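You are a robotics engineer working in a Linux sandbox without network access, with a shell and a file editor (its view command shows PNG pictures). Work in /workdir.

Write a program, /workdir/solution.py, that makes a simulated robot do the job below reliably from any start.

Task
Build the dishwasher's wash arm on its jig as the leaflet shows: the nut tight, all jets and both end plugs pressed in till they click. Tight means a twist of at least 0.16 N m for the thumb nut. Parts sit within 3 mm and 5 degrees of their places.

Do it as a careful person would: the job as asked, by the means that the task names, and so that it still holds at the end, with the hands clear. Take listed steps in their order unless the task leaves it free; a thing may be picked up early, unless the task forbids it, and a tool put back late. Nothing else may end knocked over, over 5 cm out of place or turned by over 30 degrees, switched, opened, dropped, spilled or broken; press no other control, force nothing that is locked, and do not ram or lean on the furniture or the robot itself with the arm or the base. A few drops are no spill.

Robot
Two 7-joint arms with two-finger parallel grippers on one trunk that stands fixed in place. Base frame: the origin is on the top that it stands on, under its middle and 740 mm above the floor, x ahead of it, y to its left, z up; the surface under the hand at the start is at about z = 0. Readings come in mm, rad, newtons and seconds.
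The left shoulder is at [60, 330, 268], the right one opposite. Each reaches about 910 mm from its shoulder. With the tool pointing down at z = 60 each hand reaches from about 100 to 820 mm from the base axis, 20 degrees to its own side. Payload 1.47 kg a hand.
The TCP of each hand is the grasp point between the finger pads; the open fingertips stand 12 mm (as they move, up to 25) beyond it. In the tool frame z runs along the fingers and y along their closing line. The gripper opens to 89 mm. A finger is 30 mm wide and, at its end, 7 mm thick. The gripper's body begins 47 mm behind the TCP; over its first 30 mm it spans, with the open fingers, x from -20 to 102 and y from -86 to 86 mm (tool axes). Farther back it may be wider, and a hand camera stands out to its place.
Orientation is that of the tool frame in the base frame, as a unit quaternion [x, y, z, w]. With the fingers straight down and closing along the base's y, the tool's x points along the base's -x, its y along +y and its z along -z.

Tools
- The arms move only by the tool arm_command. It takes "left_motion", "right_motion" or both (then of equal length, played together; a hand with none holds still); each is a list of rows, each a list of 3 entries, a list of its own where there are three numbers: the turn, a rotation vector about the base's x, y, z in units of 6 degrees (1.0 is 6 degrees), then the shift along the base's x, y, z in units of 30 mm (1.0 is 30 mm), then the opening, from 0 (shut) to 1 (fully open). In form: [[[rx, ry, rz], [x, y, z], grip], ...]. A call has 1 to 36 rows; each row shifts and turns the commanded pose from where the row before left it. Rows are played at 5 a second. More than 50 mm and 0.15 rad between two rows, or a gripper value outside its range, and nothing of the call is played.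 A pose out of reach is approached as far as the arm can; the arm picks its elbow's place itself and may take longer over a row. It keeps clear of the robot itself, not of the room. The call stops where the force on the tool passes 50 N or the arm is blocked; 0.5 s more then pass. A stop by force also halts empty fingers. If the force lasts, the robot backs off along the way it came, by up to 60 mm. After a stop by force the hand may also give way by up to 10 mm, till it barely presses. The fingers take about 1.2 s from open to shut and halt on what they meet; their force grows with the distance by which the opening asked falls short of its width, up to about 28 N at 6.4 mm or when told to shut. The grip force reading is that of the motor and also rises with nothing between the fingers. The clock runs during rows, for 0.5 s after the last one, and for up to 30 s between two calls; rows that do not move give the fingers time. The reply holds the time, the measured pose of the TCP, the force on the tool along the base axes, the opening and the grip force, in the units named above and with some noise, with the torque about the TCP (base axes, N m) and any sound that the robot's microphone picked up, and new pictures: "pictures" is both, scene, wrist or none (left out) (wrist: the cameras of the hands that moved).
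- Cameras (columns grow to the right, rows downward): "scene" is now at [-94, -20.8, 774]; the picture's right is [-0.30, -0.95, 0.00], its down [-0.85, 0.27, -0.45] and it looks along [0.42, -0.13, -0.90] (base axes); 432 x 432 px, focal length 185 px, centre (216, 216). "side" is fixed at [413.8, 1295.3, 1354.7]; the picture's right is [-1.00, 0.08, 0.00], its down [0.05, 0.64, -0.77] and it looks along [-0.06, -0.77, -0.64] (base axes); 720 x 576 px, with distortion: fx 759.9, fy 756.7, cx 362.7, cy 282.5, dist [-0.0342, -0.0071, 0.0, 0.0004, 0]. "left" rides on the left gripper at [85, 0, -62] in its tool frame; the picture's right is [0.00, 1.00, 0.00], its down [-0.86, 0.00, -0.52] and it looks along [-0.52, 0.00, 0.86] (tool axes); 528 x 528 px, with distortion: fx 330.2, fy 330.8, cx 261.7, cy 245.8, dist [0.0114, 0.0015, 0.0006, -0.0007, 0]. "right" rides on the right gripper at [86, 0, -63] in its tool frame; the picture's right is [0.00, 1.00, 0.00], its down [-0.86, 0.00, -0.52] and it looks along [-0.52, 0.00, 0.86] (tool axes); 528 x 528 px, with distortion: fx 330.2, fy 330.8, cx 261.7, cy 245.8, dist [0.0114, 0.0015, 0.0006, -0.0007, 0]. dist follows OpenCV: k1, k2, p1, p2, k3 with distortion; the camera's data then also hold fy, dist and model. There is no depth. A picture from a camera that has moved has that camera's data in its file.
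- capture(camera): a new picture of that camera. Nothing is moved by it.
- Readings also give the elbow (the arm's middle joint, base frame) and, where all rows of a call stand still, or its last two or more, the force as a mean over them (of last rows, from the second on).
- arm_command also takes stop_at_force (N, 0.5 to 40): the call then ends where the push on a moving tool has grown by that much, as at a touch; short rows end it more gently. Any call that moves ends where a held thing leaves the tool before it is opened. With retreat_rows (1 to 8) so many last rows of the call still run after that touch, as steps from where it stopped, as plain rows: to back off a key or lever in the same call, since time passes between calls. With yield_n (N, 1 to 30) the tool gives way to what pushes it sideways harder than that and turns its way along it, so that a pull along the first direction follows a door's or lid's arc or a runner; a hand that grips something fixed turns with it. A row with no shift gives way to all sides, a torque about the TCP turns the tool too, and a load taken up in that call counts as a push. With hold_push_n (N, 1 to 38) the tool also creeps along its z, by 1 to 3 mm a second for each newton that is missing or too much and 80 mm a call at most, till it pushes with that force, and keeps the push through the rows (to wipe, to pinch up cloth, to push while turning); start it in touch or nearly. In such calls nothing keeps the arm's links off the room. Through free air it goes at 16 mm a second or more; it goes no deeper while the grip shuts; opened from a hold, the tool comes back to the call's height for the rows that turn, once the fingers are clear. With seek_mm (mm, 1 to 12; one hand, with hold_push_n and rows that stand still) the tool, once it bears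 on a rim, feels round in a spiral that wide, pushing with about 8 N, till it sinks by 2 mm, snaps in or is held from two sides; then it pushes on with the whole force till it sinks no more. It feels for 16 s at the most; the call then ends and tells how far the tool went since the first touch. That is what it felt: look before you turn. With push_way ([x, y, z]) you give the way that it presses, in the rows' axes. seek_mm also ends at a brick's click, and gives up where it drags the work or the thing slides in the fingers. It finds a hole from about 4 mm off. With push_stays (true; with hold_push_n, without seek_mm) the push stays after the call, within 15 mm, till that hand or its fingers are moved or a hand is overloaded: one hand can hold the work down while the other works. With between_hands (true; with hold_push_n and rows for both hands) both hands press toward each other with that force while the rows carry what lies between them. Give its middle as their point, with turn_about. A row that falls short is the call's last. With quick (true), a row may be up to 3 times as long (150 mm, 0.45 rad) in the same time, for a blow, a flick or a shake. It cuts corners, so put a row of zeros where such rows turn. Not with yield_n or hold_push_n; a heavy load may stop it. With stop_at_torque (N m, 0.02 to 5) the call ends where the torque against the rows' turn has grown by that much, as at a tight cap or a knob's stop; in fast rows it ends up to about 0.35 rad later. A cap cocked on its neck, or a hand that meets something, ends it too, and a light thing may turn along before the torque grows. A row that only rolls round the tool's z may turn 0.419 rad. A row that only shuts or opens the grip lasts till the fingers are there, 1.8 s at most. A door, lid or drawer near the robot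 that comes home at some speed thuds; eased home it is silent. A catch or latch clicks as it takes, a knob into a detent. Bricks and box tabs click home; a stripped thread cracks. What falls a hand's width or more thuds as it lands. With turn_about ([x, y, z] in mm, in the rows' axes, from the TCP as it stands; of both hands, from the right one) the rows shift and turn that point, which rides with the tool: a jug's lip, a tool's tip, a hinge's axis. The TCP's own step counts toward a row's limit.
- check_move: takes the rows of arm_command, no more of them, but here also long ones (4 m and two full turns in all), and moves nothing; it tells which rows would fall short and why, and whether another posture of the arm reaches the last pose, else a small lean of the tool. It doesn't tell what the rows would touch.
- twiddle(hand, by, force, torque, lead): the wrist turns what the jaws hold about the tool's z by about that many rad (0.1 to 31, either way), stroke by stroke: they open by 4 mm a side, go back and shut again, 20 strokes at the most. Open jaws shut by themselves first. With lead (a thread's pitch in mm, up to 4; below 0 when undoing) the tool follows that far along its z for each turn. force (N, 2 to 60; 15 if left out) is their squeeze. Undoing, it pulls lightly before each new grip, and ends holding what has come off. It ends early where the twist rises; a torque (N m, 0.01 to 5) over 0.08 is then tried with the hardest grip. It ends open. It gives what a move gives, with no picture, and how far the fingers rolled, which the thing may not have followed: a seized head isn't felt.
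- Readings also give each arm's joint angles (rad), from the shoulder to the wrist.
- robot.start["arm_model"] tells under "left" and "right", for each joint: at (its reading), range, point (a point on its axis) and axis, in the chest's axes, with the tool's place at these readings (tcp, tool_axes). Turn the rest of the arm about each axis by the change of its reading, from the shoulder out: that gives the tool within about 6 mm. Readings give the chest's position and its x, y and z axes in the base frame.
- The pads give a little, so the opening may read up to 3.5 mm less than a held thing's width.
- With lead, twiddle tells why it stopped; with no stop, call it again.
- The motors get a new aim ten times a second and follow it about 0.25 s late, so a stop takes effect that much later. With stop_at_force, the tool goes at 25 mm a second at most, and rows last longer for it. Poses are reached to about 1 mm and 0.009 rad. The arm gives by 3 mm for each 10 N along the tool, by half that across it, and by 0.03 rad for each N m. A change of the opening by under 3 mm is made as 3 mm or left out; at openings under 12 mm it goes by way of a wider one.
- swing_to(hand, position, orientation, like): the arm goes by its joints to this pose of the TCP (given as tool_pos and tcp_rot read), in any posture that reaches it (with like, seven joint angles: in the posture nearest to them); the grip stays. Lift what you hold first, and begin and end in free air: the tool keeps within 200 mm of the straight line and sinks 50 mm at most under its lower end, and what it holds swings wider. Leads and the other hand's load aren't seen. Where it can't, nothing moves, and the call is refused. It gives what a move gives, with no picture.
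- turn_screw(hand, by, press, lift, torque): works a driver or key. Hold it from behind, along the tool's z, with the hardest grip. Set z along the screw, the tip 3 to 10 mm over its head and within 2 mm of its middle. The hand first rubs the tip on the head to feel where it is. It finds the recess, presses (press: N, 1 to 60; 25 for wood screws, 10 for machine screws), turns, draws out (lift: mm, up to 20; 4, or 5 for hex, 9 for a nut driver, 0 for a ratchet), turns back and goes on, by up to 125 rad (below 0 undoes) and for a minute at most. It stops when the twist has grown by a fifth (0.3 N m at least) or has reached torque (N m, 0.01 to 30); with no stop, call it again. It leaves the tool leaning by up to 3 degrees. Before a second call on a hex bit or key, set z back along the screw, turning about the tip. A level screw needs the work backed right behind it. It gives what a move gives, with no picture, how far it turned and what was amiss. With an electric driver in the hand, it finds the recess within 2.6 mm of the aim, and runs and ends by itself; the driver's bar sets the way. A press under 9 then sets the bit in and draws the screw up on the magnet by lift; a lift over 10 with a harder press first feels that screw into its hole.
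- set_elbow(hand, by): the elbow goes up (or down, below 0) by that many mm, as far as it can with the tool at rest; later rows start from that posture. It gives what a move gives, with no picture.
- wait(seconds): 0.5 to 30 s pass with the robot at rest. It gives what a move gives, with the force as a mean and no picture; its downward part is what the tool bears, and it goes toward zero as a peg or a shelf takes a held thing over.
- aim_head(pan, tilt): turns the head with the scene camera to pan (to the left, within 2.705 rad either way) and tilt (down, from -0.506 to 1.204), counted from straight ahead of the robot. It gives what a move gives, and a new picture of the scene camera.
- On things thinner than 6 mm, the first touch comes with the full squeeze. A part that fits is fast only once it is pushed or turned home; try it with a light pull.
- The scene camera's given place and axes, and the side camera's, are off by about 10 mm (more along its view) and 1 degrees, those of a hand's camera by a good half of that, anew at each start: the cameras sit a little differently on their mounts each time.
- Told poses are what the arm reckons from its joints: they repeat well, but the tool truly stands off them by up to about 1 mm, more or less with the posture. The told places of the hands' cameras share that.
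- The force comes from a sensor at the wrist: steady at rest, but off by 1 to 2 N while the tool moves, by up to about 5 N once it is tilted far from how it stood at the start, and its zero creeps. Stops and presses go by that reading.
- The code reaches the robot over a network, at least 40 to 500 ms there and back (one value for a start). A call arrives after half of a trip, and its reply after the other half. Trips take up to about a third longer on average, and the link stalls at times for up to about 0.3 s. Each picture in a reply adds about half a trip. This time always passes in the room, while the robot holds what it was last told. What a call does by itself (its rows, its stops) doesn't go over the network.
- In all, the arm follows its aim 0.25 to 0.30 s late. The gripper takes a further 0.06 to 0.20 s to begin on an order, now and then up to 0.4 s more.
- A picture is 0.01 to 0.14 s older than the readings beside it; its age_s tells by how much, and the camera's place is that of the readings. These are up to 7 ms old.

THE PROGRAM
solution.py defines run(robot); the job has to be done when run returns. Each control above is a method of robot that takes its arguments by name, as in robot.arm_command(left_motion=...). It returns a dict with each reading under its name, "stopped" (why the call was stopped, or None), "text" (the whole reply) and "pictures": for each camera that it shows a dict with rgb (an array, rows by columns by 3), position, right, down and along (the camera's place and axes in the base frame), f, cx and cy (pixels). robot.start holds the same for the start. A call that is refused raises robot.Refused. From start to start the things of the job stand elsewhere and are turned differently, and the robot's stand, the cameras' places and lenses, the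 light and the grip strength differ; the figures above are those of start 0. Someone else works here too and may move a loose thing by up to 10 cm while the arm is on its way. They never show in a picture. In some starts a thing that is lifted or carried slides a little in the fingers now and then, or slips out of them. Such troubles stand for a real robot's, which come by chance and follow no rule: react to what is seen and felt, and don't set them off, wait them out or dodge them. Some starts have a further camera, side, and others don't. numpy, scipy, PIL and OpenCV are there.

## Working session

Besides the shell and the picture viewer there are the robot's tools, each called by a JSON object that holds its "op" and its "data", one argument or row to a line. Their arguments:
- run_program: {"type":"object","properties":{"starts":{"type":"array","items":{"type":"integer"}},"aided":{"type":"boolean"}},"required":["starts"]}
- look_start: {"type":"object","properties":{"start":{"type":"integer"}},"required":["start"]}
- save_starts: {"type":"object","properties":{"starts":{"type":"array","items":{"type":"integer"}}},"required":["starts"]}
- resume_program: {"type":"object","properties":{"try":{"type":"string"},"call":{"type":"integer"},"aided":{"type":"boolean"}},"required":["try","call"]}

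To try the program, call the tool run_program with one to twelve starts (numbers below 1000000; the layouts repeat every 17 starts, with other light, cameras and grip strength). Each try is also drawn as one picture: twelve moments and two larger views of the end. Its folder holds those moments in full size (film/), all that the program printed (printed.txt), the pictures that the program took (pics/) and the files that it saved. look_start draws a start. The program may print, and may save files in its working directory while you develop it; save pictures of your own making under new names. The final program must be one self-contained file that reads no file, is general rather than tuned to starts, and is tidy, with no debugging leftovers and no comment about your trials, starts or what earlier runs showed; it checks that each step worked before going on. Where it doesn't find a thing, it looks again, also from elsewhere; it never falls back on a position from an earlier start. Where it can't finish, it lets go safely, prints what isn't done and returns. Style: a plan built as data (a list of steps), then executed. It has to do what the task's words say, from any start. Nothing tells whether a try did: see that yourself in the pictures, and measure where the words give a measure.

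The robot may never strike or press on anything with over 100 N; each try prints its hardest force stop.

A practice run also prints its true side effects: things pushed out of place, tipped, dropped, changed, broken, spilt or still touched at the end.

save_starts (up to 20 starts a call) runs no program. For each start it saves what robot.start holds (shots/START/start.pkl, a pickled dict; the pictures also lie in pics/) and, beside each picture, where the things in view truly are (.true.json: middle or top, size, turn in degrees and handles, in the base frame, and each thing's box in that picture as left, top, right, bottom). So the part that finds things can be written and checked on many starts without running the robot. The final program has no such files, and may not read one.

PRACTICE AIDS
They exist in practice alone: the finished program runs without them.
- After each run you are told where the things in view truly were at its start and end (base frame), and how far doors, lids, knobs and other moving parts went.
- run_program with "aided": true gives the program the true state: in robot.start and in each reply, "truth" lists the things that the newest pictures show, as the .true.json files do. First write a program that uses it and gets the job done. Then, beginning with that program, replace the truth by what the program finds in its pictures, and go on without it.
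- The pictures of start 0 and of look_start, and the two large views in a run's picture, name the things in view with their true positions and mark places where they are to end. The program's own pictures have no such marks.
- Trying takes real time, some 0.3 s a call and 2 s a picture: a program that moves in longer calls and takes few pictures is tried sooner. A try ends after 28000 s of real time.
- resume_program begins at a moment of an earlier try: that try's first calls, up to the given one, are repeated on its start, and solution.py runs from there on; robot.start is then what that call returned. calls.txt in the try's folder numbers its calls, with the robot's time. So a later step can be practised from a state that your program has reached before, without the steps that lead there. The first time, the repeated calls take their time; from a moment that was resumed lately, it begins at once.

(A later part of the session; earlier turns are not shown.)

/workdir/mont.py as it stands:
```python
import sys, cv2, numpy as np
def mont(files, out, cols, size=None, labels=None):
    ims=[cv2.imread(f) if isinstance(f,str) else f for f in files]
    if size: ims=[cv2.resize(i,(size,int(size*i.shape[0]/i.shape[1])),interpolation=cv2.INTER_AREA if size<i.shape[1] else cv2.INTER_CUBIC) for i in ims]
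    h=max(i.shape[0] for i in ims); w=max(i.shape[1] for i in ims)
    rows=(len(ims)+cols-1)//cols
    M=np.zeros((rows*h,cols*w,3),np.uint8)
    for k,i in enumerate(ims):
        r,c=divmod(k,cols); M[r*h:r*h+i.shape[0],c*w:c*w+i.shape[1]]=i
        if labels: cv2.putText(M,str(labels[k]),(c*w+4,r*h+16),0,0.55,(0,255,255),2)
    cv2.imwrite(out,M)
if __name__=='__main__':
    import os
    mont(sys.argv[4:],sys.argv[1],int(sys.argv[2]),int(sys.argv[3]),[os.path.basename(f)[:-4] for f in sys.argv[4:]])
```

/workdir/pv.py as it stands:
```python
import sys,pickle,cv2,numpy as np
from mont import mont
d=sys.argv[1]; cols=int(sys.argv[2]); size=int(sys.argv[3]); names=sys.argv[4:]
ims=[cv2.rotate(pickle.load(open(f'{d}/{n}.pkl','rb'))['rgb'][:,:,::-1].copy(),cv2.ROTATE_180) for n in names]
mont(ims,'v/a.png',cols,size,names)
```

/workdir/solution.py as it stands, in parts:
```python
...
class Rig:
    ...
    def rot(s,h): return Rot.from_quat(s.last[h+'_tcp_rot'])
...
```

View /workdir/v/a.png

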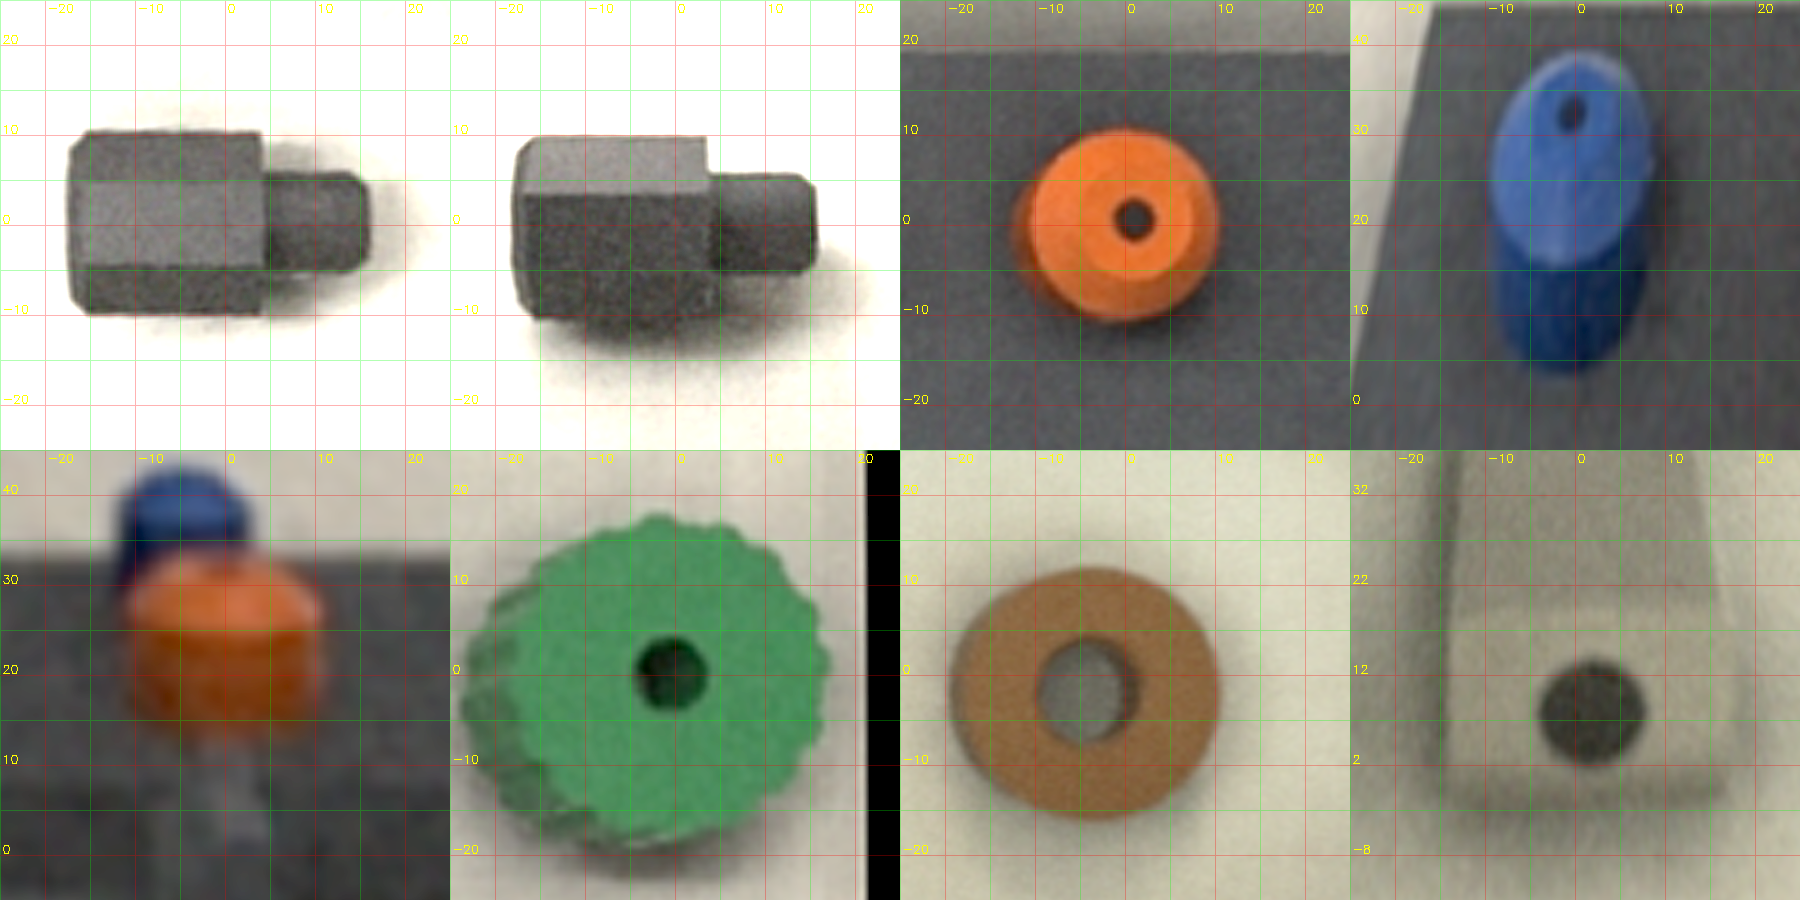

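```bash
cd /workdir
cat > dev/base1.py <<'E'
import numpy as np, cv2, pickle, json
from scipy.spatial.transform import Rotation as Rot
np.set_printoptions(precision=2,suppress=True,linewidth=170)
def attitude(yaw,pitch=0):
    return Rot.from_euler('z',yaw,degrees=True)*Rot.from_euler('y',-pitch,degrees=True)*Rot.from_quat([0,1,0,0])
class Hand:
    def __init__(s,robot,side,shared):
        s.robot=robot; s.side=side; s.sh=shared; s.grip=1.0
        s.aim=s.pos; s.rot=Rot.from_quat(s.get('tcp_rot')); s.pitch=0
        s.shoulder=np.array([60,330 if side=='left' else -330])
        x=s.rot.apply([-1,0,0]); y=np.degrees(np.arctan2(x[1],x[0]))
        j7=np.degrees(s.get('joint angles')[6]); est=s.bearing(s.aim)+180+(j7 if side=='left' else -j7)
        s.yaw=y+360*round((est-y)/360)
    def get(s,k): return s.sh['r'][s.side+'_'+k]
    @property
    def pos(s): return np.array(s.get('tool_pos'),float)
    def bearing(s,p): d=np.array(p[:2])-s.shoulder; return np.degrees(np.arctan2(d[1],d[0]))
    def note(s,tag,r):
        s.sh['r']=r
        extra=[l for l in r['text'].split('\n') if not l.startswith(('time_s','left','right','chest','head'))]
        print(f"{r['time_s']:.1f} {s.side[0]} {tag} aim{s.aim} err{s.pos-s.aim} F{s.get('contact_force')} T{s.get('wrist_torque')} w{s.get('gripper_width')} g{s.get('grip_force')}",*extra)
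        return r
    def sync(s): s.aim=s.pos
    def play(s,rows,tag='',**k):
        for i in range(0,len(rows),36):
            r=s.note(tag,s.robot.arm_command(**{s.side+'_motion':rows[i:i+36]},**k))
            if r['stopped']: s.sync(); break
        return r
    def go(s,p,yaw=None,pitch=0,step=45,settle=1,tag='',**k):
        p=np.array(p,float)
        yaw=s.yaw if yaw is None else s.bearing(p)+(yaw-s.bearing(p))%360
        n=max(1,int(np.ceil(max(np.linalg.norm(p-s.aim)/step,np.hypot(yaw-s.yaw,pitch-s.pitch)/8))))
        rows=[]
        for i in range(1,n+1):
            R=attitude(s.yaw+(yaw-s.yaw)*i/n,s.pitch+(pitch-s.pitch)*i/n)
            rows.append([list(np.degrees((R*s.rot.inv()).as_rotvec())/6),list((p-s.aim)/30/n),s.grip]); s.rot=R
        s.aim=p; s.yaw=yaw; s.pitch=pitch
        return s.play(rows+s.still(settle),tag,**k)
    def still(s,n): return [[[0,0,0],[0,0,0],s.grip]]*n
    def jaws(s,w,tag='jaws'):
        s.grip=float(np.clip(w/88.8,0,1)); return s.play(s.still(3),tag)
    def shot(s,name):
        r=s.robot.capture(camera=s.side); rec=dict(r['pictures'][s.side]); rec.update(tool_pos=s.get('tool_pos'),tcp_rot=s.get('tcp_rot'),truth=r.get('truth'),width=s.get('gripper_width'))
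        pickle.dump(rec,open(name+'.pkl','wb')); return r
E
cat > dev/e3.py <<'E'
def run(robot):
    sh={'r':robot.start}; L=Hand(robot,'left',sh); R=Hand(robot,'right',sh)
    J=np.array([329.9,-200.1])
    def pick(h,xy,yaw,z,w,name):
        h.grip=w/88.8
        h.go([*h.aim[:2],max(h.aim[2],140)]); h.go([*xy,140],yaw); h.go([*xy,z+50]); h.shot(name+'_pre'); h.go([*xy,z],step=10,stop_at_force=10,tag='down')
        h.jaws(0); h.go([*xy,z+30],step=15); h.shot(name+'_held'); h.go([*xy,150])
    def ring(xy,z,name):
        pick(L,xy,0,26.5,45,name)
        L.go([*J,150],0); L.go([*J,84+26.5+8],settle=2); L.shot(name+'_hover')
        L.go([*J,z+26.5-1],step=5,stop_at_force=6,tag='thread'); L.shot(name+'_in')
        L.jaws(45); L.go([*J,150])
    ring([242,63],30,'ring1')
    pick(L,[240.6,-221.7],91.8,25,70,'arm')
    L.go([*J,150],90); L.go([*J,84+25+8],settle=2); L.shot('arm_hover'); print(L.get('joint angles'))
    L.go([*J,39+25-1],step=5,stop_at_force=8,tag='thread'); L.shot('arm_in')
    L.jaws(70); L.go([*J,150])
    ring([147,42],63,'ring2')
    pick(L,[434,-157],0,30,50,'nut')
    L.go([*J,150],90); L.go([*J,84+30+8],settle=2); L.shot('nut_hover')
    L.go([*J,72+30],step=2,stop_at_force=5,tag='nut down'); L.shot('nut_in')
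    for i in range(3):
        r=L.note('twiddle',robot.twiddle(hand='left',by=31,force=20,torque=0.25,lead=1.25)); L.sync()
        print(r['text']); print({k:v for k,v in r.items() if not k.startswith(('left','right','text','truth','chest'))})
        L.shot(f'nut_tw{i}')
        if i==0: break
E
cat dev/base1.py dev/e3.py > solution.py
```

```text
(no output)
```

{"op": "run_program", "data": {
  "starts": [0],
  "aided": true
}}

```text
start 0: the program ran to its end; ended at 149 s after 64 calls; force stops 0; side effects: none; picture: runs/005_start0/film.png
truly, at the start (base frame, mm): wash arm middle [241.0, -221.0, 12.0], turned -88.0 degrees; bearing ring middle [242.0, 63.0, 5.0], turned 36.0 degrees; bearing ring middle [147.0, 42.0, 5.0], turned -150.0 degrees; blue jet middle [249.0, -468.0, 19.0], turned -90.0 degrees; blue jet middle [293.0, -512.0, 19.0], turned -90.0 degrees; blue jet middle [337.0, -468.0, 19.0], turned -90.0 degrees; blue jet middle [337.0, -512.0, 19.0], turned -90.0 degrees; blue jet middle [381.0, -468.0, 19.0], turned -90.0 degrees; blue jet middle [249.0, -512.0, 19.0], turned -90.0 degrees; orange jet middle [293.0, -468.0, 19.0], turned -90.0 degrees; orange jet middle [381.0, -512.0, 19.0], turned -90.0 degrees; end plug middle [447.0, 33.0, 10.0], turned -94.0 degrees; end plug middle [495.0, 150.0, 10.0], turned -85.0 degrees; thumb nut middle [434.0, -157.0, 9.0], turned -172.0 degrees; wash arm leaflet middle [582.0, -138.0, 133.0], turned -90.0 degrees; pan support middle [345.0, 300.0, 31.0], turned -70.0 degrees
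truly, at the end (base frame, mm): wash arm middle [330.0, -200.0, 51.0], turned -90.0 degrees; bearing ring middle [330.0, -200.0, 35.0], turned 34.0 degrees; bearing ring middle [331.0, -200.0, 68.0], turned -150.0 degrees; blue jet middle [249.0, -468.0, 19.0], turned -90.0 degrees; blue jet middle [293.0, -512.0, 19.0], turned -90.0 degrees; blue jet middle [337.0, -468.0, 19.0], turned -90.0 degrees; blue jet middle [337.0, -512.0, 19.0], turned -90.0 degrees; blue jet middle [381.0, -468.0, 19.0], turned -90.0 degrees; blue jet middle [249.0, -512.0, 19.0], turned -90.0 degrees; orange jet middle [293.0, -468.0, 19.0], turned -90.0 degrees; orange jet middle [381.0, -512.0, 19.0], turned -90.0 degrees; end plug middle [447.0, 33.0, 10.0], turned -94.0 degrees; end plug middle [495.0, 150.0, 10.0], turned -85.0 degrees; thumb nut middle [330.0, -200.0, 86.0], turned -53.0 degrees; wash arm leaflet middle [582.0, -138.0, 133.0], turned -90.0 degrees
aws aim[ 329.9 -200.1   88.5] err[0.8 0.2 1.4] F[-0.1, 0.0, -0.1] T[0.0, -0.02, 0.0] w45.1 g0.1
65.0 l  aim[ 329.9 -200.1  150. ] err[1.  0.5 1.8] F[-0.3, 0.1, -0.5] T[-0.01, -0.04, 0.01] w45.1 g0.1
66.2 l  aim[ 329.9 -200.1  150. ] err[0.9 0.6 1.4] F[-0.1, 0.1, -0.4] T[-0.01, -0.03, -0.01] w49.9 g0.1
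67.7 l  aim[ 434. -157.  140.] err[1.7 0.3 1.5] F[-0.2, 0.1, -0.1] T[0.0, -0.02, 0.01] w49.9 g0.1
68.9 l  aim[ 434. -157.   80.] err[0.7 0.8 1.2] F[-0.1, 0.1, -0.2] T[0.0, -0.01, 0.01] w49.9 g0.0
71.8 l down aim[ 434. -157.   30.] err[0.7 0.6 1.6] F[-0.2, 0.1, -0.2] T[-0.01, -0.03, 0.0] w49.9 g0.0
73.7 l jaws aim[ 434. -157.   30.] err[0.8 0.5 1.7] F[-0.3, 0.2, 0.0] T[-0.03, -0.04, 0.0] w35.5 g28.2
74.9 l  aim[ 434. -157.   60.] err[0.5 0.6 1.8] F[0.1, 0.0, -0.6] T[0.0, 0.03, 0.01] w35.5 g28.0
76.2 l  aim[ 434. -157.  150.] err[1.1 0.7 2.2] F[0.0, 0.1, -0.5] T[0.0, 0.01, 0.0] w35.5 g28.0
79.4 l  aim[ 329.9 -200.1  150. ] err[0.8 0.3 1.6] F[-0.2, 0.1, -0.6] T[-0.02, -0.03, 0.0] w35.5 g27.5
80.6 l  aim[ 329.9 -200.1  122. ] err[0.6 0.7 1.4] F[-0.1, 0.1, -0.5] T[0.0, -0.02, 0.01] w35.5 g28.2
82.8 l nut down aim[ 329.9 -200.1  102. ] err[ 0.8  0.8 12.2] F[0.2, -0.3, -0.4] T[0.04, 0.03, 0.0] w35.5 g27.5 stopped in row 7 (left hand): the force on the tool changed by as much as was asked; the commanded pose now lies on the row's line, as far along as the tool got
149.2 l twiddle aim[ 330.7 -199.3  114.2] err[-0.9  0.  -2.3] F[0.0, 0.1, -0.2] T[0.0, 0.0, 0.0] w53.2 g0.1 fingers rolled: 18.5 strokes: 7
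time_s: 149.2
left_tool_pos: [329.8, -199.3, 111.9]
left_tcp_rot: [0.575, 0.818, -0.003, 0.002]
left_contact_force: [0.0, 0.1, -0.2]
left_mean force: [-0.1, 0.29, -0.28]
left_wrist_torque: [0.0, 0.0, 0.0]
left_gripper_width: 53.2
left_grip_force: 0.1
left_joint angles: [0.449, 0.705, 0.829, 1.635, -0.579, 1.058, -2.916]
left_elbow: [239.1, 201.0, 467.8]
right_tool_pos: [152.7, -608.5, 339.6]
right_tcp_rot: [0.0, 1.0, 0.0, 0.0]
right_contact_force: [0.0, 0.0, -0.1]
right_mean force: [0.02, 0.01, 0.0]
right_wrist_torque: [0.0, 0.0, 0.01]
right_gripper_width: 88.8
right_grip_force: 0.0
right_joint angles: [-1.201, -0.628, -0.033, 2.278, -0.019, 1.492, 1.915]
right_elbow: [11.0, -210.1, 536.1]
chest position: [-0.0, 0.2, 268.3]
chest axes: [[1.0, 0.0, 0.0], [0.0, 1.0, 0.0], [0.0, 0.0, 1.0]]
head pan, tilt: [-0.305, 1.11]
fingers rolled: 18.5
strokes: 7
{'stopped': None, 'time_s': 149.2, 'head pan, tilt': [-0.305, 1.11], 'fingers rolled': 18.5, 'strokes': 7, 'pictures': {}}
```

```bash
cd /workdir; head -42 runs/005_start0/printed.txt | cut -c1-330; python3 pv.py runs/005_start0 4 470 ring1_hover ring1_in arm_held arm_hover arm_in ring2_hover nut_hover nut_tw0
```

```text
1.6 l  aim[462.1 -29.  307. ] err[0.1 0.1 0.1] F[-0.2, 0.1, 0.0] T[-0.01, -0.03, 0.0] w45.1 g0.2
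3.9 l  aim[242.  63. 140.] err[ 0.1  0.2 -0.5] F[-0.1, 0.1, -0.1] T[-0.01, -0.01, -0.01] w45.1 g0.1
5.1 l  aim[242.   63.   76.5] err[-0.3 -0.1 -0.5] F[-0.2, 0.1, -0.3] T[0.0, -0.03, 0.0] w45.1 g0.0
8.0 l down aim[242.   63.   26.5] err[-0.3 -0.4 -0.3] F[-0.3, 0.0, -0.1] T[0.0, -0.04, 0.01] w45.1 g0.1
9.8 l jaws aim[242.   63.   26.5] err[-0.4 -0.4 -0.3] F[-0.2, 0.1, 0.2] T[-0.01, -0.04, 0.01] w30.4 g27.8
11.1 l  aim[242.   63.   56.5] err[ 0.1  0.4 -0.4] F[-0.3, 0.1, -0.4] T[-0.02, -0.04, 0.0] w30.4 g27.5
12.6 l  aim[242.  63. 150.] err[-0.3  0.3 -0.7] F[-0.3, 0.2, -0.5] T[-0.03, -0.04, -0.01] w30.4 g27.5
14.8 l  aim[ 329.9 -200.1  150. ] err[ 0.3 -0.5 -0.2] F[-0.1, 0.2, -0.1] T[-0.03, -0.03, -0.01] w30.4 g28.0
16.1 l  aim[ 329.9 -200.1  118.5] err[ 0.3  0.  -0.6] F[-0.2, 0.2, -0.2] T[-0.03, -0.02, -0.01] w30.4 g27.8
18.0 l thread aim[ 329.9 -200.1   55.5] err[ 0.5 -0.4 41.2] F[-0.6, 0.2, -0.1] T[0.02, 0.0, -0.01] w30.4 g27.2 stopped in row 6 (left hand): the force on the tool changed by as much as was asked; the commanded pose now lies on the row's line, as far along as the tool got
19.7 l jaws aim[ 330.4 -200.5   96.7] err[ 0.1 -0.1  0.2] F[-0.1, 0.1, -0.1] T[0.0, -0.02, -0.01] w44.9 g0.0
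20.9 l  aim[ 329.9 -200.1  150. ] err[-0.3 -0.1  1.1] F[-0.3, 0.2, -0.1] T[-0.03, -0.04, 0.01] w44.9 g0.0
22.4 l  aim[ 329.9 -200.1  150. ] err[-0.3 -0.1  0.9] F[-0.2, 0.2, -0.2] T[-0.02, -0.03, 0.01] w69.6 g0.0
25.6 l  aim[ 240.6 -221.7  140. ] err[ 0.2 -0.1  0.6] F[-0.2, 0.1, -0.2] T[-0.02, -0.03, -0.01] w69.6 g0.1
26.8 l  aim[ 240.6 -221.7   75. ] err[0.8 0.2 0.9] F[-0.4, 0.3, -0.1] T[-0.05, -0.05, 0.01] w69.6 g0.0
29.7 l down aim[ 240.6 -221.7   25. ] err[ 0.9 -0.1  0.8] F[-0.3, -0.1, -0.3] T[0.02, -0.05, 0.01] w69.6 g0.0
31.6 l jaws aim[ 240.6 -221.7   25. ] err[0.4 0.  1. ] F[-0.2, -0.3, -0.2] T[-0.16, -0.04, 0.02] w54.0 g28.1
32.8 l  aim[ 240.6 -221.7   55. ] err[0.  0.2 0.9] F[-0.2, 0.0, -3.8] T[0.0, -0.03, 0.0] w54.0 g27.5
34.3 l  aim[ 240.6 -221.7  150. ] err[0.2 0.7 0.5] F[-0.3, -0.1, -3.6] T[0.01, -0.05, 0.0] w54.0 g27.6
35.7 l  aim[ 329.9 -200.1  150. ] err[1.3 0.2 0.7] F[-0.3, 0.0, -3.4] T[0.0, -0.04, 0.0] w54.0 g28.3
36.9 l  aim[ 329.9 -200.1  117. ] err[ 1.  -0.2  0.9] F[-0.1, 0.0, -3.5] T[0.01, -0.02, 0.0] w54.0 g27.6
[0.97, 0.534, 0.155, 1.644, -0.093, 0.97, -0.41]
40.1 l thread aim[ 329.9 -200.1   63. ] err[0.7 0.  2. ] F[-0.4, -0.3, -0.7] T[0.07, -0.01, -0.03] w54.0 g27.2
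41.8 l jaws aim[ 329.9 -200.1   63. ] err[ 0.7 -0.1  1. ] F[-0.3, -0.1, 0.0] T[0.02, -0.03, 0.0] w69.6 g0.0
43.0 l  aim[ 329.9 -200.1  150. ] err[0.3 0.1 1.5] F[-0.1, -0.1, -0.2] T[0.03, -0.02, 0.01] w69.6 g0.1
44.4 l  aim[ 329.9 -200.1  150. ] err[0.3 0.2 1.1] F[-0.1, -0.2, -0.2] T[0.05, -0.02, 0.0] w44.4 g0.0
47.7 l  aim[147.  42. 140.] err[1.3 0.4 1.2] F[0.0, 0.2, -0.2] T[-0.02, -0.01, 0.0] w44.4 g0.0
48.9 l  aim[147.   42.   76.5] err[1.3 0.2 2. ] F[-0.2, 0.1, -0.2] T[-0.01, -0.03, 0.01] w44.4 g0.1
51.8 l down aim[147.   42.   26.5] err[0.6 0.3 1.7] F[0.0, 0.1, -0.2] T[-0.01, 0.0, 0.01] w44.4 g0.1
53.7 l jaws aim[147.   42.   26.5] err[0.6 0.5 1.5] F[-0.3, 0.2, 0.0] T[-0.03, -0.04, 0.0] w31.2 g27.8
55.0 l  aim[147.   42.   56.5] err[1.4 0.3 1.5] F[0.0, -0.1, -0.8] T[0.02, 0.0, 0.0] w31.2 g28.1
56.5 l  aim[147.  42. 150.] err[1.4 0.4 1.5] F[-0.1, 0.1, -0.5] T[-0.01, -0.01, -0.01] w31.2 g28.2
58.7 l  aim[ 329.9 -200.1  150. ] err[1.4 0.1 1.8] F[-0.1, 0.0, -0.3] T[-0.01, -0.02, 0.01] w31.2 g27.7
59.9 l  aim[ 329.9 -200.1  118.5] err[1.  0.4 1.5] F[-0.2, 0.0, -0.5] T[0.01, -0.02, 0.01] w31.2 g27.5
62.0 l thread aim[ 329.9 -200.1   88.5] err[0.8 0.2 2.4] F[-0.4, 0.9, 1.3] T[-0.02, 0.0, 0.01] w31.2 g28.1
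63.8 l jaws aim[ 329.9 -200.1   88.5] err[0.8 0.2 1.4] F[-0.1, 0.0, -0.1] T[0.0, -0.02, 0.0] w45.1 g0.1
65.0 l  aim[ 329.9 -200.1  150. ] err[1.  0.5 1.8] F[-0.3, 0.1, -0.5] T[-0.01, -0.04, 0.01] w45.1 g0.1
66.2 l  aim[ 329.9 -200.1  150. ] err[0.9 0.6 1.4] F[-0.1, 0.1, -0.4] T[-0.01, -0.03, -0.01] w49.9 g0.1
67.7 l  aim[ 434. -157.  140.] err[1.7 0.3 1.5] F[-0.2, 0.1, -0.1] T[0.0, -0.02, 0.01] w49.9 g0.1
68.9 l  aim[ 434. -157.   80.] err[0.7 0.8 1.2] F[-0.1, 0.1, -0.2] T[0.0, -0.01, 0.01] w49.9 g0.0
71.8 l down aim[ 434. -157.   30.] err[0.7 0.6 1.6] F[-0.2, 0.1, -0.2] T[-0.01, -0.03, 0.0] w49.9 g0.0
73.7 l jaws aim[ 434. -157.   30.] err[0.8 0.5 1.7] F[-0.3, 0.2, 0.0] T[-0.03, -0.04, 0.0] w35.5 g28.2
```

View /workdir/v/a.png

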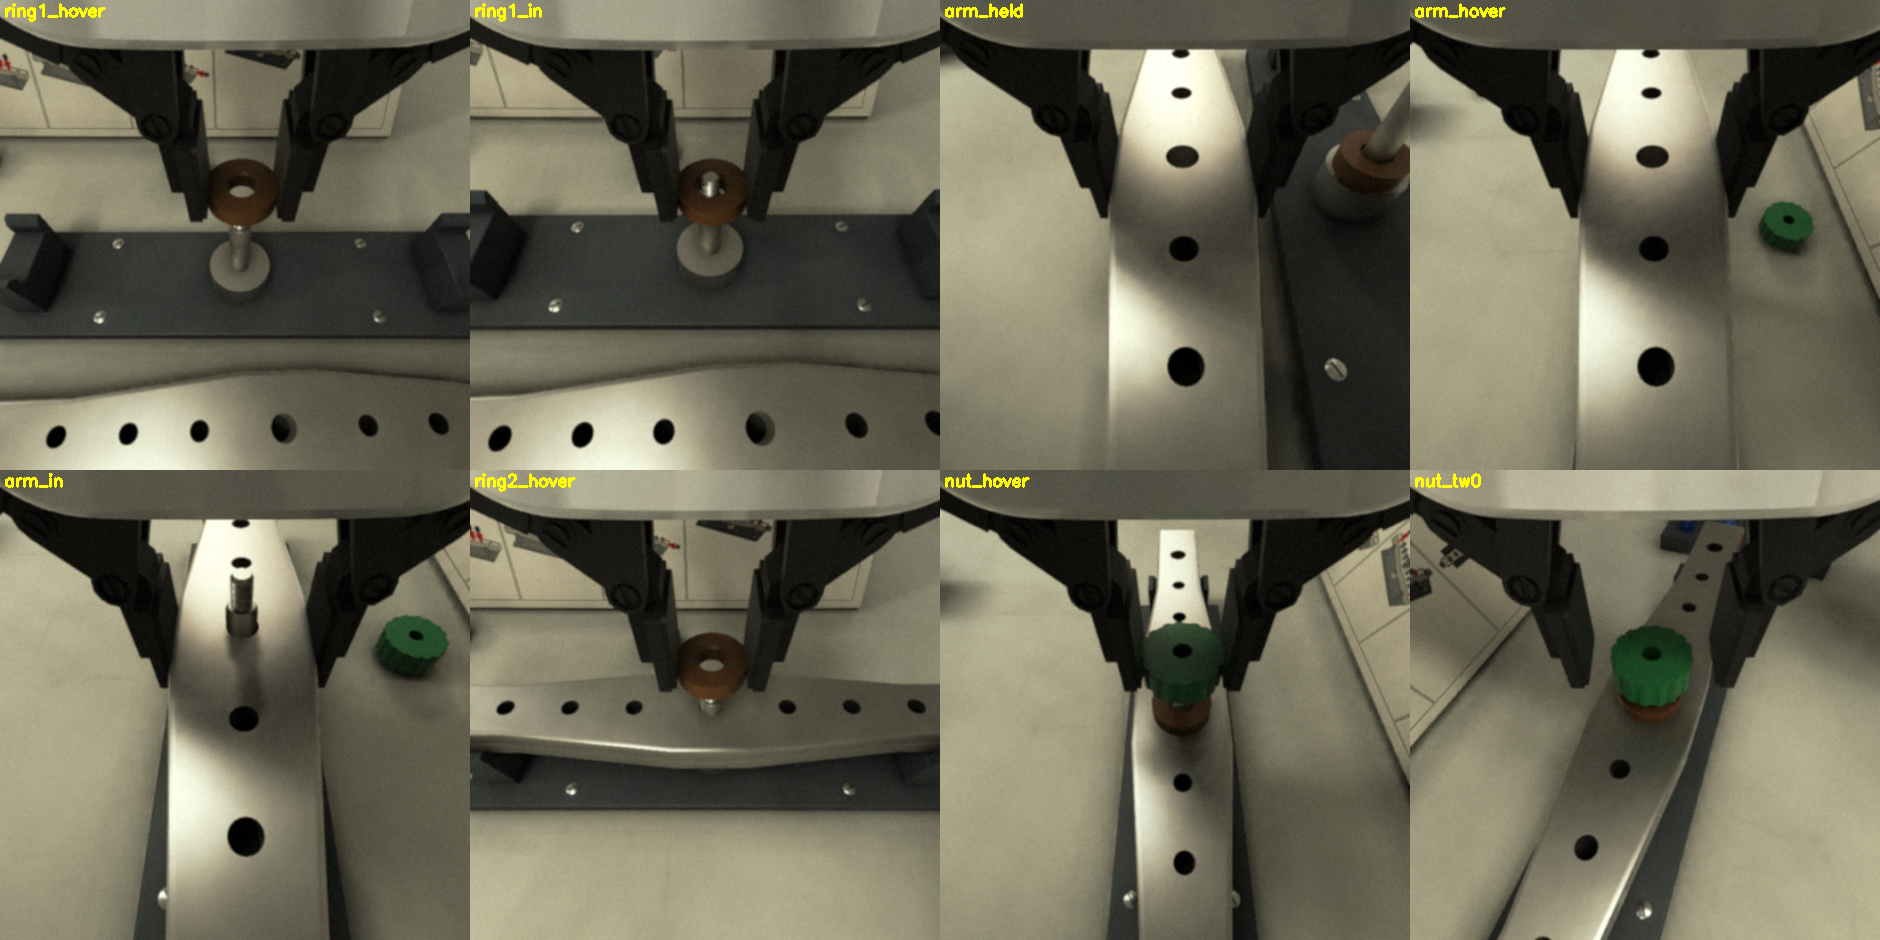

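```bash
cd /workdir; tail -3 runs/005_start0/calls.txt; cat > dev/e4.py <<'E'
def run(robot):
    sh={'r':robot.start}; L=Hand(robot,'left',sh); R=Hand(robot,'right',sh)
    J=np.array([329.9,-200.1])
    for i in range(3):
        r=L.note('twiddle',robot.twiddle(hand='left',by=31,force=20,torque=0.25,lead=1.75)); 
        if r['stopped'] or 'twist' in r['text']: break
    L=Hand(robot,'left',sh); L.grip=0.6
    print(L.yaw,L.get('joint angles'))
    L.shot('nut_done')
    L.go([*L.aim[:2],160]); L.go([350,100,200],0)
    R.go([300,-490,200],90)
    def jet(xy,s,name,mode,off=(0,0)):
        R.grip=32/88.8
        R.go([*xy,130],90); R.go([*xy,80]); R.shot(name+'_pre'); R.go([*xy,43],step=10,stop_at_force=10,tag='down'); R.jaws(0)
        R.go([*xy,63],step=10); R.go([*xy,140]); t=J+[0,s]+np.array(off)
        R.go([*t,140]); R.go([*t,90+10+8],settle=2); R.shot(name+'_hover')
        R.play([[[0,0,0],list((np.array([*t,103])-R.pos)/30),0]]+R.still(1),'fine'); R.aim=np.array([*t,103.])
        if mode==0:
            R.go([*t,86],step=2,stop_at_force=4,tag='touch')
            for f in (10,15,20,25,30):
                R.play(R.still(5),f'push{f}',hold_push_n=f)
        elif mode==1:
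            R.go([*t,78],step=2,stop_at_force=32,tag='press')
        else:
            R.go([*t,86],step=2,stop_at_force=4,tag='touch')
            R.play(R.still(5),'seek',hold_push_n=25,seek_mm=3)
        R.shot(name+'_in'); R.sync()
        R.jaws(32); R.go([*t,140]); print(R.get('joint angles'))
    jet([249,-468],-42,'j0',0)
    jet([337,-468],-77,'j1',1)
    jet([381,-468],-112,'j2',2,(2.0,0))
    jet([249,-512],42,'j3',1,(1.0,0))
    jet([293,-468],152,'j4',1)
    R.go([330,-400,200])
    L.grip=34/88.8; xy=np.array([447-6.5,33.5])
    L.go([*xy,130],-4); L.go([*xy,77]); L.shot('plug_pre'); L.go([*xy,27],step=10,stop_at_force=10,tag='down'); L.jaws(0)
    L.go([*xy,60],step=15); L.shot('plug_held'); L.go([*xy,150]); t=J+[0,190+10.5]
    L.go([t[0],t[1]+30,150],270); L.go([t[0],t[1]+30,68],settle=2); L.shot('plug_hover'); print(L.get('joint angles'))
    L.go([t[0],t[1]+16,68],step=5); L.shot('plug_near')
    L.go([t[0],t[1]-4,68],step=2,stop_at_force=4,tag='touch')
    for f in (10,15,20,25,30):
        L.play(L.still(5),f'push{f}',hold_push_n=f,push_way=[0,-1,0])
    L.shot('plug_in'); L.sync(); L.jaws(34); L.go([*L.aim[:2],130]); L.shot('plug_done')
E
cat dev/base1.py dev/e4.py > solution.py
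```

```text
62 82.9 s capture
63 149.2 s twiddle
64 149.3 s capture
```

{"op": "resume_program", "data": {
  "try": "005_start0",
  "call": 63,
  "aided": true
}}

```text
start 0: the program ran to its end; ended at 411 s after 111 calls; force stops 0; side effects: none; picture: runs/006_start0/film.png
truly, at the start (base frame, mm): wash arm middle [241.0, -221.0, 12.0], turned -88.0 degrees; bearing ring middle [242.0, 63.0, 5.0], turned 36.0 degrees; bearing ring middle [147.0, 42.0, 5.0], turned -150.0 degrees; blue jet middle [249.0, -468.0, 19.0], turned -90.0 degrees; blue jet middle [293.0, -512.0, 19.0], turned -90.0 degrees; blue jet middle [337.0, -468.0, 19.0], turned -90.0 degrees; blue jet middle [337.0, -512.0, 19.0], turned -90.0 degrees; blue jet middle [381.0, -468.0, 19.0], turned -90.0 degrees; blue jet middle [249.0, -512.0, 19.0], turned -90.0 degrees; orange jet middle [293.0, -468.0, 19.0], turned -90.0 degrees; orange jet middle [381.0, -512.0, 19.0], turned -90.0 degrees; end plug middle [447.0, 33.0, 10.0], turned -94.0 degrees; end plug middle [495.0, 150.0, 10.0], turned -85.0 degrees; thumb nut middle [434.0, -157.0, 9.0], turned -172.0 degrees; wash arm leaflet middle [582.0, -138.0, 133.0], turned -90.0 degrees; pan support middle [345.0, 300.0, 31.0], turned -70.0 degrees
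truly, at the end (base frame, mm): wash arm middle [330.0, -200.0, 51.0], turned -90.0 degrees; bearing ring middle [330.0, -200.0, 35.0], turned 34.0 degrees; bearing ring middle [330.0, -200.0, 68.0], turned -153.0 degrees; blue jet middle [330.0, -242.0, 66.0], turned -90.0 degrees; blue jet middle [293.0, -512.0, 19.0], turned -90.0 degrees; blue jet middle [326.0, -368.0, 11.0], turned 57.0 degrees; blue jet middle [337.0, -512.0, 19.0], turned -90.0 degrees; blue jet middle [330.0, -312.0, 66.0], turned -90.0 degrees; blue jet middle [330.0, -158.0, 66.0], turned -90.0 degrees; orange jet middle [329.0, -48.0, 66.0], turned -90.0 degrees; orange jet middle [381.0, -512.0, 19.0], turned -90.0 degrees; end plug middle [329.0, -1.0, 50.0], turned 180.0 degrees; end plug middle [495.0, 150.0, 10.0], turned -85.0 degrees; thumb nut middle [330.0, -200.0, 82.0], turned 128.0 degrees; wash arm leaflet middle [582.0, -138.0, 133.0], turned -90.0 degrees; pan support middle [345.0, 300.0, 31.0], turned -70.0 degrees
e tool changed by as much as was asked; the commanded pose now lies on the row's line, as far along as the tool got
372.4 r jaws aim[330.8 -47.6  88. ] err[-0.5 -0.7  0. ] F[0.4, -0.1, 0.1] T[0.01, 0.07, 0.0] w32.4 g0.1
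373.6 r  aim[329.9 -48.1 140. ] err[-0.9 -0.4 -0.5] F[0.3, 0.0, 0.1] T[0.0, 0.05, 0.0] w32.4 g0.0
[-0.291, -0.291, 1.082, 2.454, 0.344, 0.859, 2.108]
376.1 r  aim[ 330. -400.  200.] err[-1.2 -1.  -0.5] F[0.2, 0.0, 0.2] T[0.0, 0.04, 0.01] w32.4 g0.1
377.6 l  aim[440.5  33.5 130. ] err[-0.3  0.4 -0.4] F[-0.4, 0.6, -0.5] T[-0.07, -0.06, 0.01] w34.0 g0.1
378.8 l  aim[440.5  33.5  77. ] err[ 0.   0.  -0.1] F[-0.1, 0.2, -0.3] T[-0.02, -0.01, 0.01] w34.0 g0.0
381.7 l down aim[440.5  33.5  27. ] err[-0.2 -0.2 -0.4] F[-0.2, 0.3, -0.4] T[-0.03, -0.02, 0.0] w34.0 g0.1
384.0 l jaws aim[440.5  33.5  27. ] err[-0.2 -0.2 -0.4] F[-0.4, 0.3, -0.4] T[-0.04, -0.04, 0.0] w20.4 g28.0
385.4 l  aim[440.5  33.5  60. ] err[-0.1 -0.5 -0.2] F[-0.3, 0.2, -0.6] T[-0.01, -0.03, 0.01] w20.4 g27.2
386.7 l  aim[440.5  33.5 150. ] err[-0.4 -0.4  0.3] F[-0.2, 0.3, -0.5] T[-0.04, -0.02, 0.0] w20.4 g27.6
394.5 l  aim[329.9  30.4 150. ] err[-1.4 -0.1  0.2] F[-0.5, 0.3, -0.5] T[-0.04, -0.07, 0.0] w20.4 g28.0
396.0 l  aim[329.9  30.4  68. ] err[-1.5 -0.7 -0.3] F[-0.4, 0.0, -0.5] T[0.0, -0.05, 0.0] w20.4 g27.7
[0.093, 0.099, 0.742, 2.478, -0.124, 0.602, 2.505]
397.5 l  aim[329.9  16.4  68. ] err[-1.1 -0.7 -0.4] F[-0.3, 0.5, -0.6] T[-0.07, -0.03, 0.01] w20.4 g27.5
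399.0 l touch aim[329.9  -3.6  68. ] err[-1.3 16.2 -0.5] F[-0.5, 0.7, -0.4] T[0.01, -0.05, 0.0] w20.4 g27.5 stopped in row 4 (left hand): the force on the tool changed by as much as was asked; the commanded pose now lies on the row's line, as far along as the tool got
400.6 l push10 aim[328.6  12.6  67.5] err[ 0.1 -5.7  0. ] F[0.6, 4.6, -0.5] T[0.05, -0.04, 0.01] w20.4 g28.0
402.3 l push15 aim[328.6  12.6  67.5] err[ 0.1 -8.2 -0.2] F[-1.3, 14.6, 3.7] T[0.14, -0.04, -0.01] w20.4 g27.8
403.9 l push20 aim[328.6  12.6  67.5] err[ 0.1 -8.3 -0.2] F[-0.9, 19.5, 5.7] T[0.09, -0.02, -0.03] w20.4 g27.8
405.5 l push25 aim[328.6  12.6  67.5] err[ 0.2 -8.3 -0.2] F[-2.6, 24.5, 8.6] T[0.07, -0.07, -0.06] w19.9 g27.7
407.2 l push30 aim[328.6  12.6  67.5] err[ 0.3 -8.4 -0.2] F[-5.0, 30.9, 14.0] T[0.01, -0.04, -0.12] w19.9 g27.6
409.3 l jaws aim[328.9   4.2  67.3] err[-0.2  0.4  0.1] F[-0.4, 0.2, -0.5] T[-0.02, -0.06, 0.01] w34.0 g0.1
410.6 l  aim[328.9   4.2 130. ] err[ -0.5 -13.3   1. ] F[-0.2, 0.0, -0.7] T[0.0, -0.03, -0.01] w34.0 g0.1
```

```bash
cd /workdir; grep -v -E "^[0-9.]+ [lr]  aim" runs/006_start0/printed.txt | head -52| sed 's/the force on the tool changed by as much as was asked; the commanded pose now lies on the row.s line, as far along as the tool got/TOUCH/' | cut -c1-420; python3 pv.py runs/006_start0 4 470 j0_pre j0_hover j0_in j1_hover j1_in plug_held plug_near plug_in
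```

```text
214.4 l twiddle aim[ 329.9 -199.4  111.9] err[ 0.2 -0.3 -1.8] F[-0.3, 0.4, -0.3] T[-0.05, -0.04, 0.01] w52.0 g0.0 fingers rolled: 15.708 strokes: 6
251.9 l twiddle aim[ 329.9 -199.4  111.9] err[ 0.2  0.  -2.8] F[-0.3, 0.5, -0.6] T[-0.07, -0.05, 0.01] w52.0 g0.1 fingers rolled: 5.393 strokes: 4 stopped: the twist at the wrist rose to the torque asked for
-6.7634714502785815 [0.524, 0.653, 0.716, 1.658, -0.49, 1.0, -1.861]
263.5 r down aim[ 249. -468.   43.] err[ 0.4 -0.1  0.6] F[0.1, 0.1, 0.3] T[-0.01, 0.01, 0.02] w32.4 g0.1
265.3 r jaws aim[ 249. -468.   43.] err[ 0.4 -0.1  0.6] F[0.2, 0.1, 0.4] T[-0.01, 0.03, 0.01] w17.2 g27.9
272.1 r fine aim[ 329.9 -242.1  108. ] err[-0.4 -0.2 -5.1] F[0.1, -0.1, 0.1] T[0.01, 0.01, 0.01] w17.2 g27.9
274.3 r touch aim[ 329.9 -242.1   86. ] err[0.2 0.2 5.9] F[0.1, 0.1, 0.6] T[-0.01, 0.03, 0.0] w17.2 g27.7 stopped in row 8 (right hand): TOUCH
275.9 r push10 aim[ 330.1 -241.9   91.9] err[ 0.7  0.1 -0.1] F[-2.2, 0.2, 9.7] T[0.01, 0.1, 0.01] w17.2 g28.3
277.5 r push15 aim[ 330.1 -241.9   91.9] err[ 0.8  0.1 -0.3] F[-4.6, -0.5, 15.0] T[-0.01, 0.14, 0.01] w17.2 g28.0
279.1 r push20 aim[ 330.1 -241.9   91.9] err[ 0.5  0.5 -2.8] F[-8.7, -2.0, 18.7] T[-0.03, 0.21, 0.01] w17.2 g28.2 heard: snap
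280.8 r push25 aim[ 330.1 -241.9   91.9] err[ 0.5  0.2 -4. ] F[-11.2, -0.8, 24.8] T[0.01, 0.27, 0.01] w17.2 g27.8
282.4 r push30 aim[ 330.1 -241.9   91.9] err[ 0.5  0.2 -4.1] F[-13.9, -1.7, 30.6] T[-0.01, 0.3, 0.02] w17.2 g27.7
285.2 r jaws aim[ 330.6 -241.7   87.8] err[-0.5 -0.2  0.1] F[0.1, -0.1, 0.3] T[0.01, 0.01, 0.01] w31.9 g0.1
[-0.222, -0.595, 0.567, 2.808, 0.398, 0.89, 1.576]
292.1 r down aim[ 337. -468.   43.] err[-0.3 -0.4 -2.2] F[0.3, -0.3, 1.0] T[0.01, 0.04, 0.02] w31.9 g0.1 stopped in row 5 (right hand): TOUCH
293.9 r jaws aim[ 336.7 -468.4   40.8] err[0.  0.  0.4] F[-0.1, -0.2, 1.8] T[0.02, 0.05, 0.01] w17.2 g27.7
300.5 r fine aim[ 329.9 -277.1  108. ] err[ 0.7  0.6 -5.1] F[0.0, 0.0, 0.1] T[0.0, 0.0, 0.0] w0.0 g21.9
303.9 r press aim[ 329.9 -277.1   78. ] err[1.4 0.4 9. ] F[-9.6, -3.8, 24.7] T[-0.02, 0.26, 0.04] w0.0 g21.5
306.4 r jaws aim[ 331.3 -276.7   87. ] err[-0.3  0.1  0.5] F[-1.0, -0.4, 3.1] T[0.03, 0.04, 0.02] w31.9 g0.0
[-0.255, -0.616, 0.475, 2.834, 0.344, 0.897, 1.492]
313.0 r down aim[ 381. -468.   43.] err[-0.9  0.1 -2.1] F[-0.4, 0.0, 1.5] T[0.01, 0.0, 0.01] w31.9 g0.0 stopped in row 5 (right hand): TOUCH
314.8 r jaws aim[ 380.1 -467.9   40.9] err[0.1 0.  0.4] F[0.0, -0.2, 1.7] T[0.03, 0.0, 0.01] w17.2 g28.2
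321.4 r fine aim[ 331.9 -312.1  108. ] err[ 0.3  0.  -4.5] F[0.2, 0.0, 0.1] T[0.0, 0.03, 0.01] w17.2 g28.2
323.0 r touch aim[ 331.9 -312.1   86. ] err[ 0.7  0.1 12. ] F[0.1, 0.2, 0.8] T[-0.03, 0.05, 0.01] w17.2 g27.9 stopped in row 5 (right hand): TOUCH
327.6 r seek aim[ 332.6 -312.    98. ] err[-2.2  0.7 -9.8] F[-0.6, -0.5, 1.7] T[0.06, 0.04, 0.03] w17.2 g27.8 the right tool went since the first touch: [-3.0, 0.4, -10.1] heard: snap stopped in row 5 (right hand): it sank and bears again, or is held from two sides; the commanded pose is now the measured one
329.5 r jaws aim[ 330.4 -311.3   88.2] err[0.2 0.  0. ] F[0.3, -0.1, 0.2] T[0.01, 0.04, 0.0] w31.9 g0.1
[-0.304, -0.625, 0.386, 2.827, 0.279, 0.923, 1.41]
336.1 r down aim[ 249. -512.   43.] err[ 0.   0.3 -0.5] F[0.3, -0.1, 0.0] T[0.02, 0.04, 0.01] w31.9 g0.1
338.0 r jaws aim[ 249. -512.   43.] err[ 0.   0.3 -0.5] F[0.4, -0.1, 0.1] T[0.02, 0.06, 0.01] w17.2 g27.6
345.4 r fine aim[ 330.9 -158.1  108. ] err[ 0.7  0.5 -5.1] F[0.3, 0.2, 0.1] T[-0.02, 0.04, 0.01] w17.2 g27.8
348.8 r press aim[ 330.9 -158.1   78. ] err[-0.3  1.1 10. ] F[-0.8, -0.2, 1.5] T[0.01, 0.08, 0.01] w17.2 g28.3 heard: snap stopped in row 14 (right hand): TOUCH
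350.6 r jaws aim[ 330.6 -157.    88. ] err[0. 0. 0.] F[0.3, -0.1, 0.1] T[0.02, 0.04, 0.01] w31.9 g0.1
[-0.171, -0.504, 0.74, 2.67, 0.428, 0.906, 1.796]
357.8 r down aim[ 293. -468.   43.] err[0.  0.6 0.3] F[0.3, -0.1, 0.1] T[0.02, 0.05, 0.01] w31.9 g0.0
359.7 r jaws aim[ 293. -468.   43.] err[0.  0.6 0.4] F[0.3, -0.2, 0.4] T[0.02, 0.04, 0.01] w20.8 g27.8
367.7 r fine aim[329.9 -48.1 108. ] err[ 0.2  0.1 -5.7] F[0.1, 0.1, 0.1] T[-0.02, 0.02, 0.01] w20.8 g27.3
370.7 r press aim[329.9 -48.1  78. ] err[ 0.9  0.5 10. ] F[0.5, 0.6, 0.7] T[0.0, 0.06, -0.01] w20.8 g27.8 heard: snap stopped in row 12 (right hand): TOUCH
372.4 r jaws aim[330.8 -47.6  88. ] err[-0.5 -0.7  0. ] F[0.4, -0.1, 0.1] T[0.01, 0.07, 0.0] w32.4 g0.1
[-0.291, -0.291, 1.082, 2.454, 0.344, 0.859, 2.108]
381.7 l down aim[440.5  33.5  27. ] err[-0.2 -0.2 -0.4] F[-0.2, 0.3, -0.4] T[-0.03, -0.02, 0.0] w34.0 g0.1
384.0 l jaws aim[440.5  33.5  27. ] err[-0.2 -0.2 -0.4] F[-0.4, 0.3, -0.4] T[-0.04, -0.04, 0.0] w20.4 g28.0
[0.093, 0.099, 0.742, 2.478, -0.124, 0.602, 2.505]
399.0 l touch aim[329.9  -3.6  68. ] err[-1.3 16.2 -0.5] F[-0.5, 0.7, -0.4] T[0.01, -0.05, 0.0] w20.4 g27.5 stopped in row 4 (left hand): TOUCH
400.6 l push10 aim[328.6  12.6  67.5] err[ 0.1 -5.7  0. ] F[0.6, 4.6, -0.5] T[0.05, -0.04, 0.01] w20.4 g28.0
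402.3 l push15 aim[328.6  12.6  67.5] err[ 0.1 -8.2 -0.2] F[-1.3, 14.6, 3.7] T[0.14, -0.04, -0.01] w20.4 g27.8
403.9 l push20 aim[328.6  12.6  67.5] err[ 0.1 -8.3 -0.2] F[-0.9, 19.5, 5.7] T[0.09, -0.02, -0.03] w20.4 g27.8
405.5 l push25 aim[328.6  12.6  67.5] err[ 0.2 -8.3 -0.2] F[-2.6, 24.5, 8.6] T[0.07, -0.07, -0.06] w19.9 g27.7
407.2 l push30 aim[328.6  12.6  67.5] err[ 0.3 -8.4 -0.2] F[-5.0, 30.9, 14.0] T[0.01, -0.04, -0.12] w19.9 g27.6
409.3 l jaws aim[328.9   4.2  67.3] err[-0.2  0.4  0.1] F[-0.4, 0.2, -0.5] T[-0.02, -0.06, 0.01] w34.0 g0.1
```

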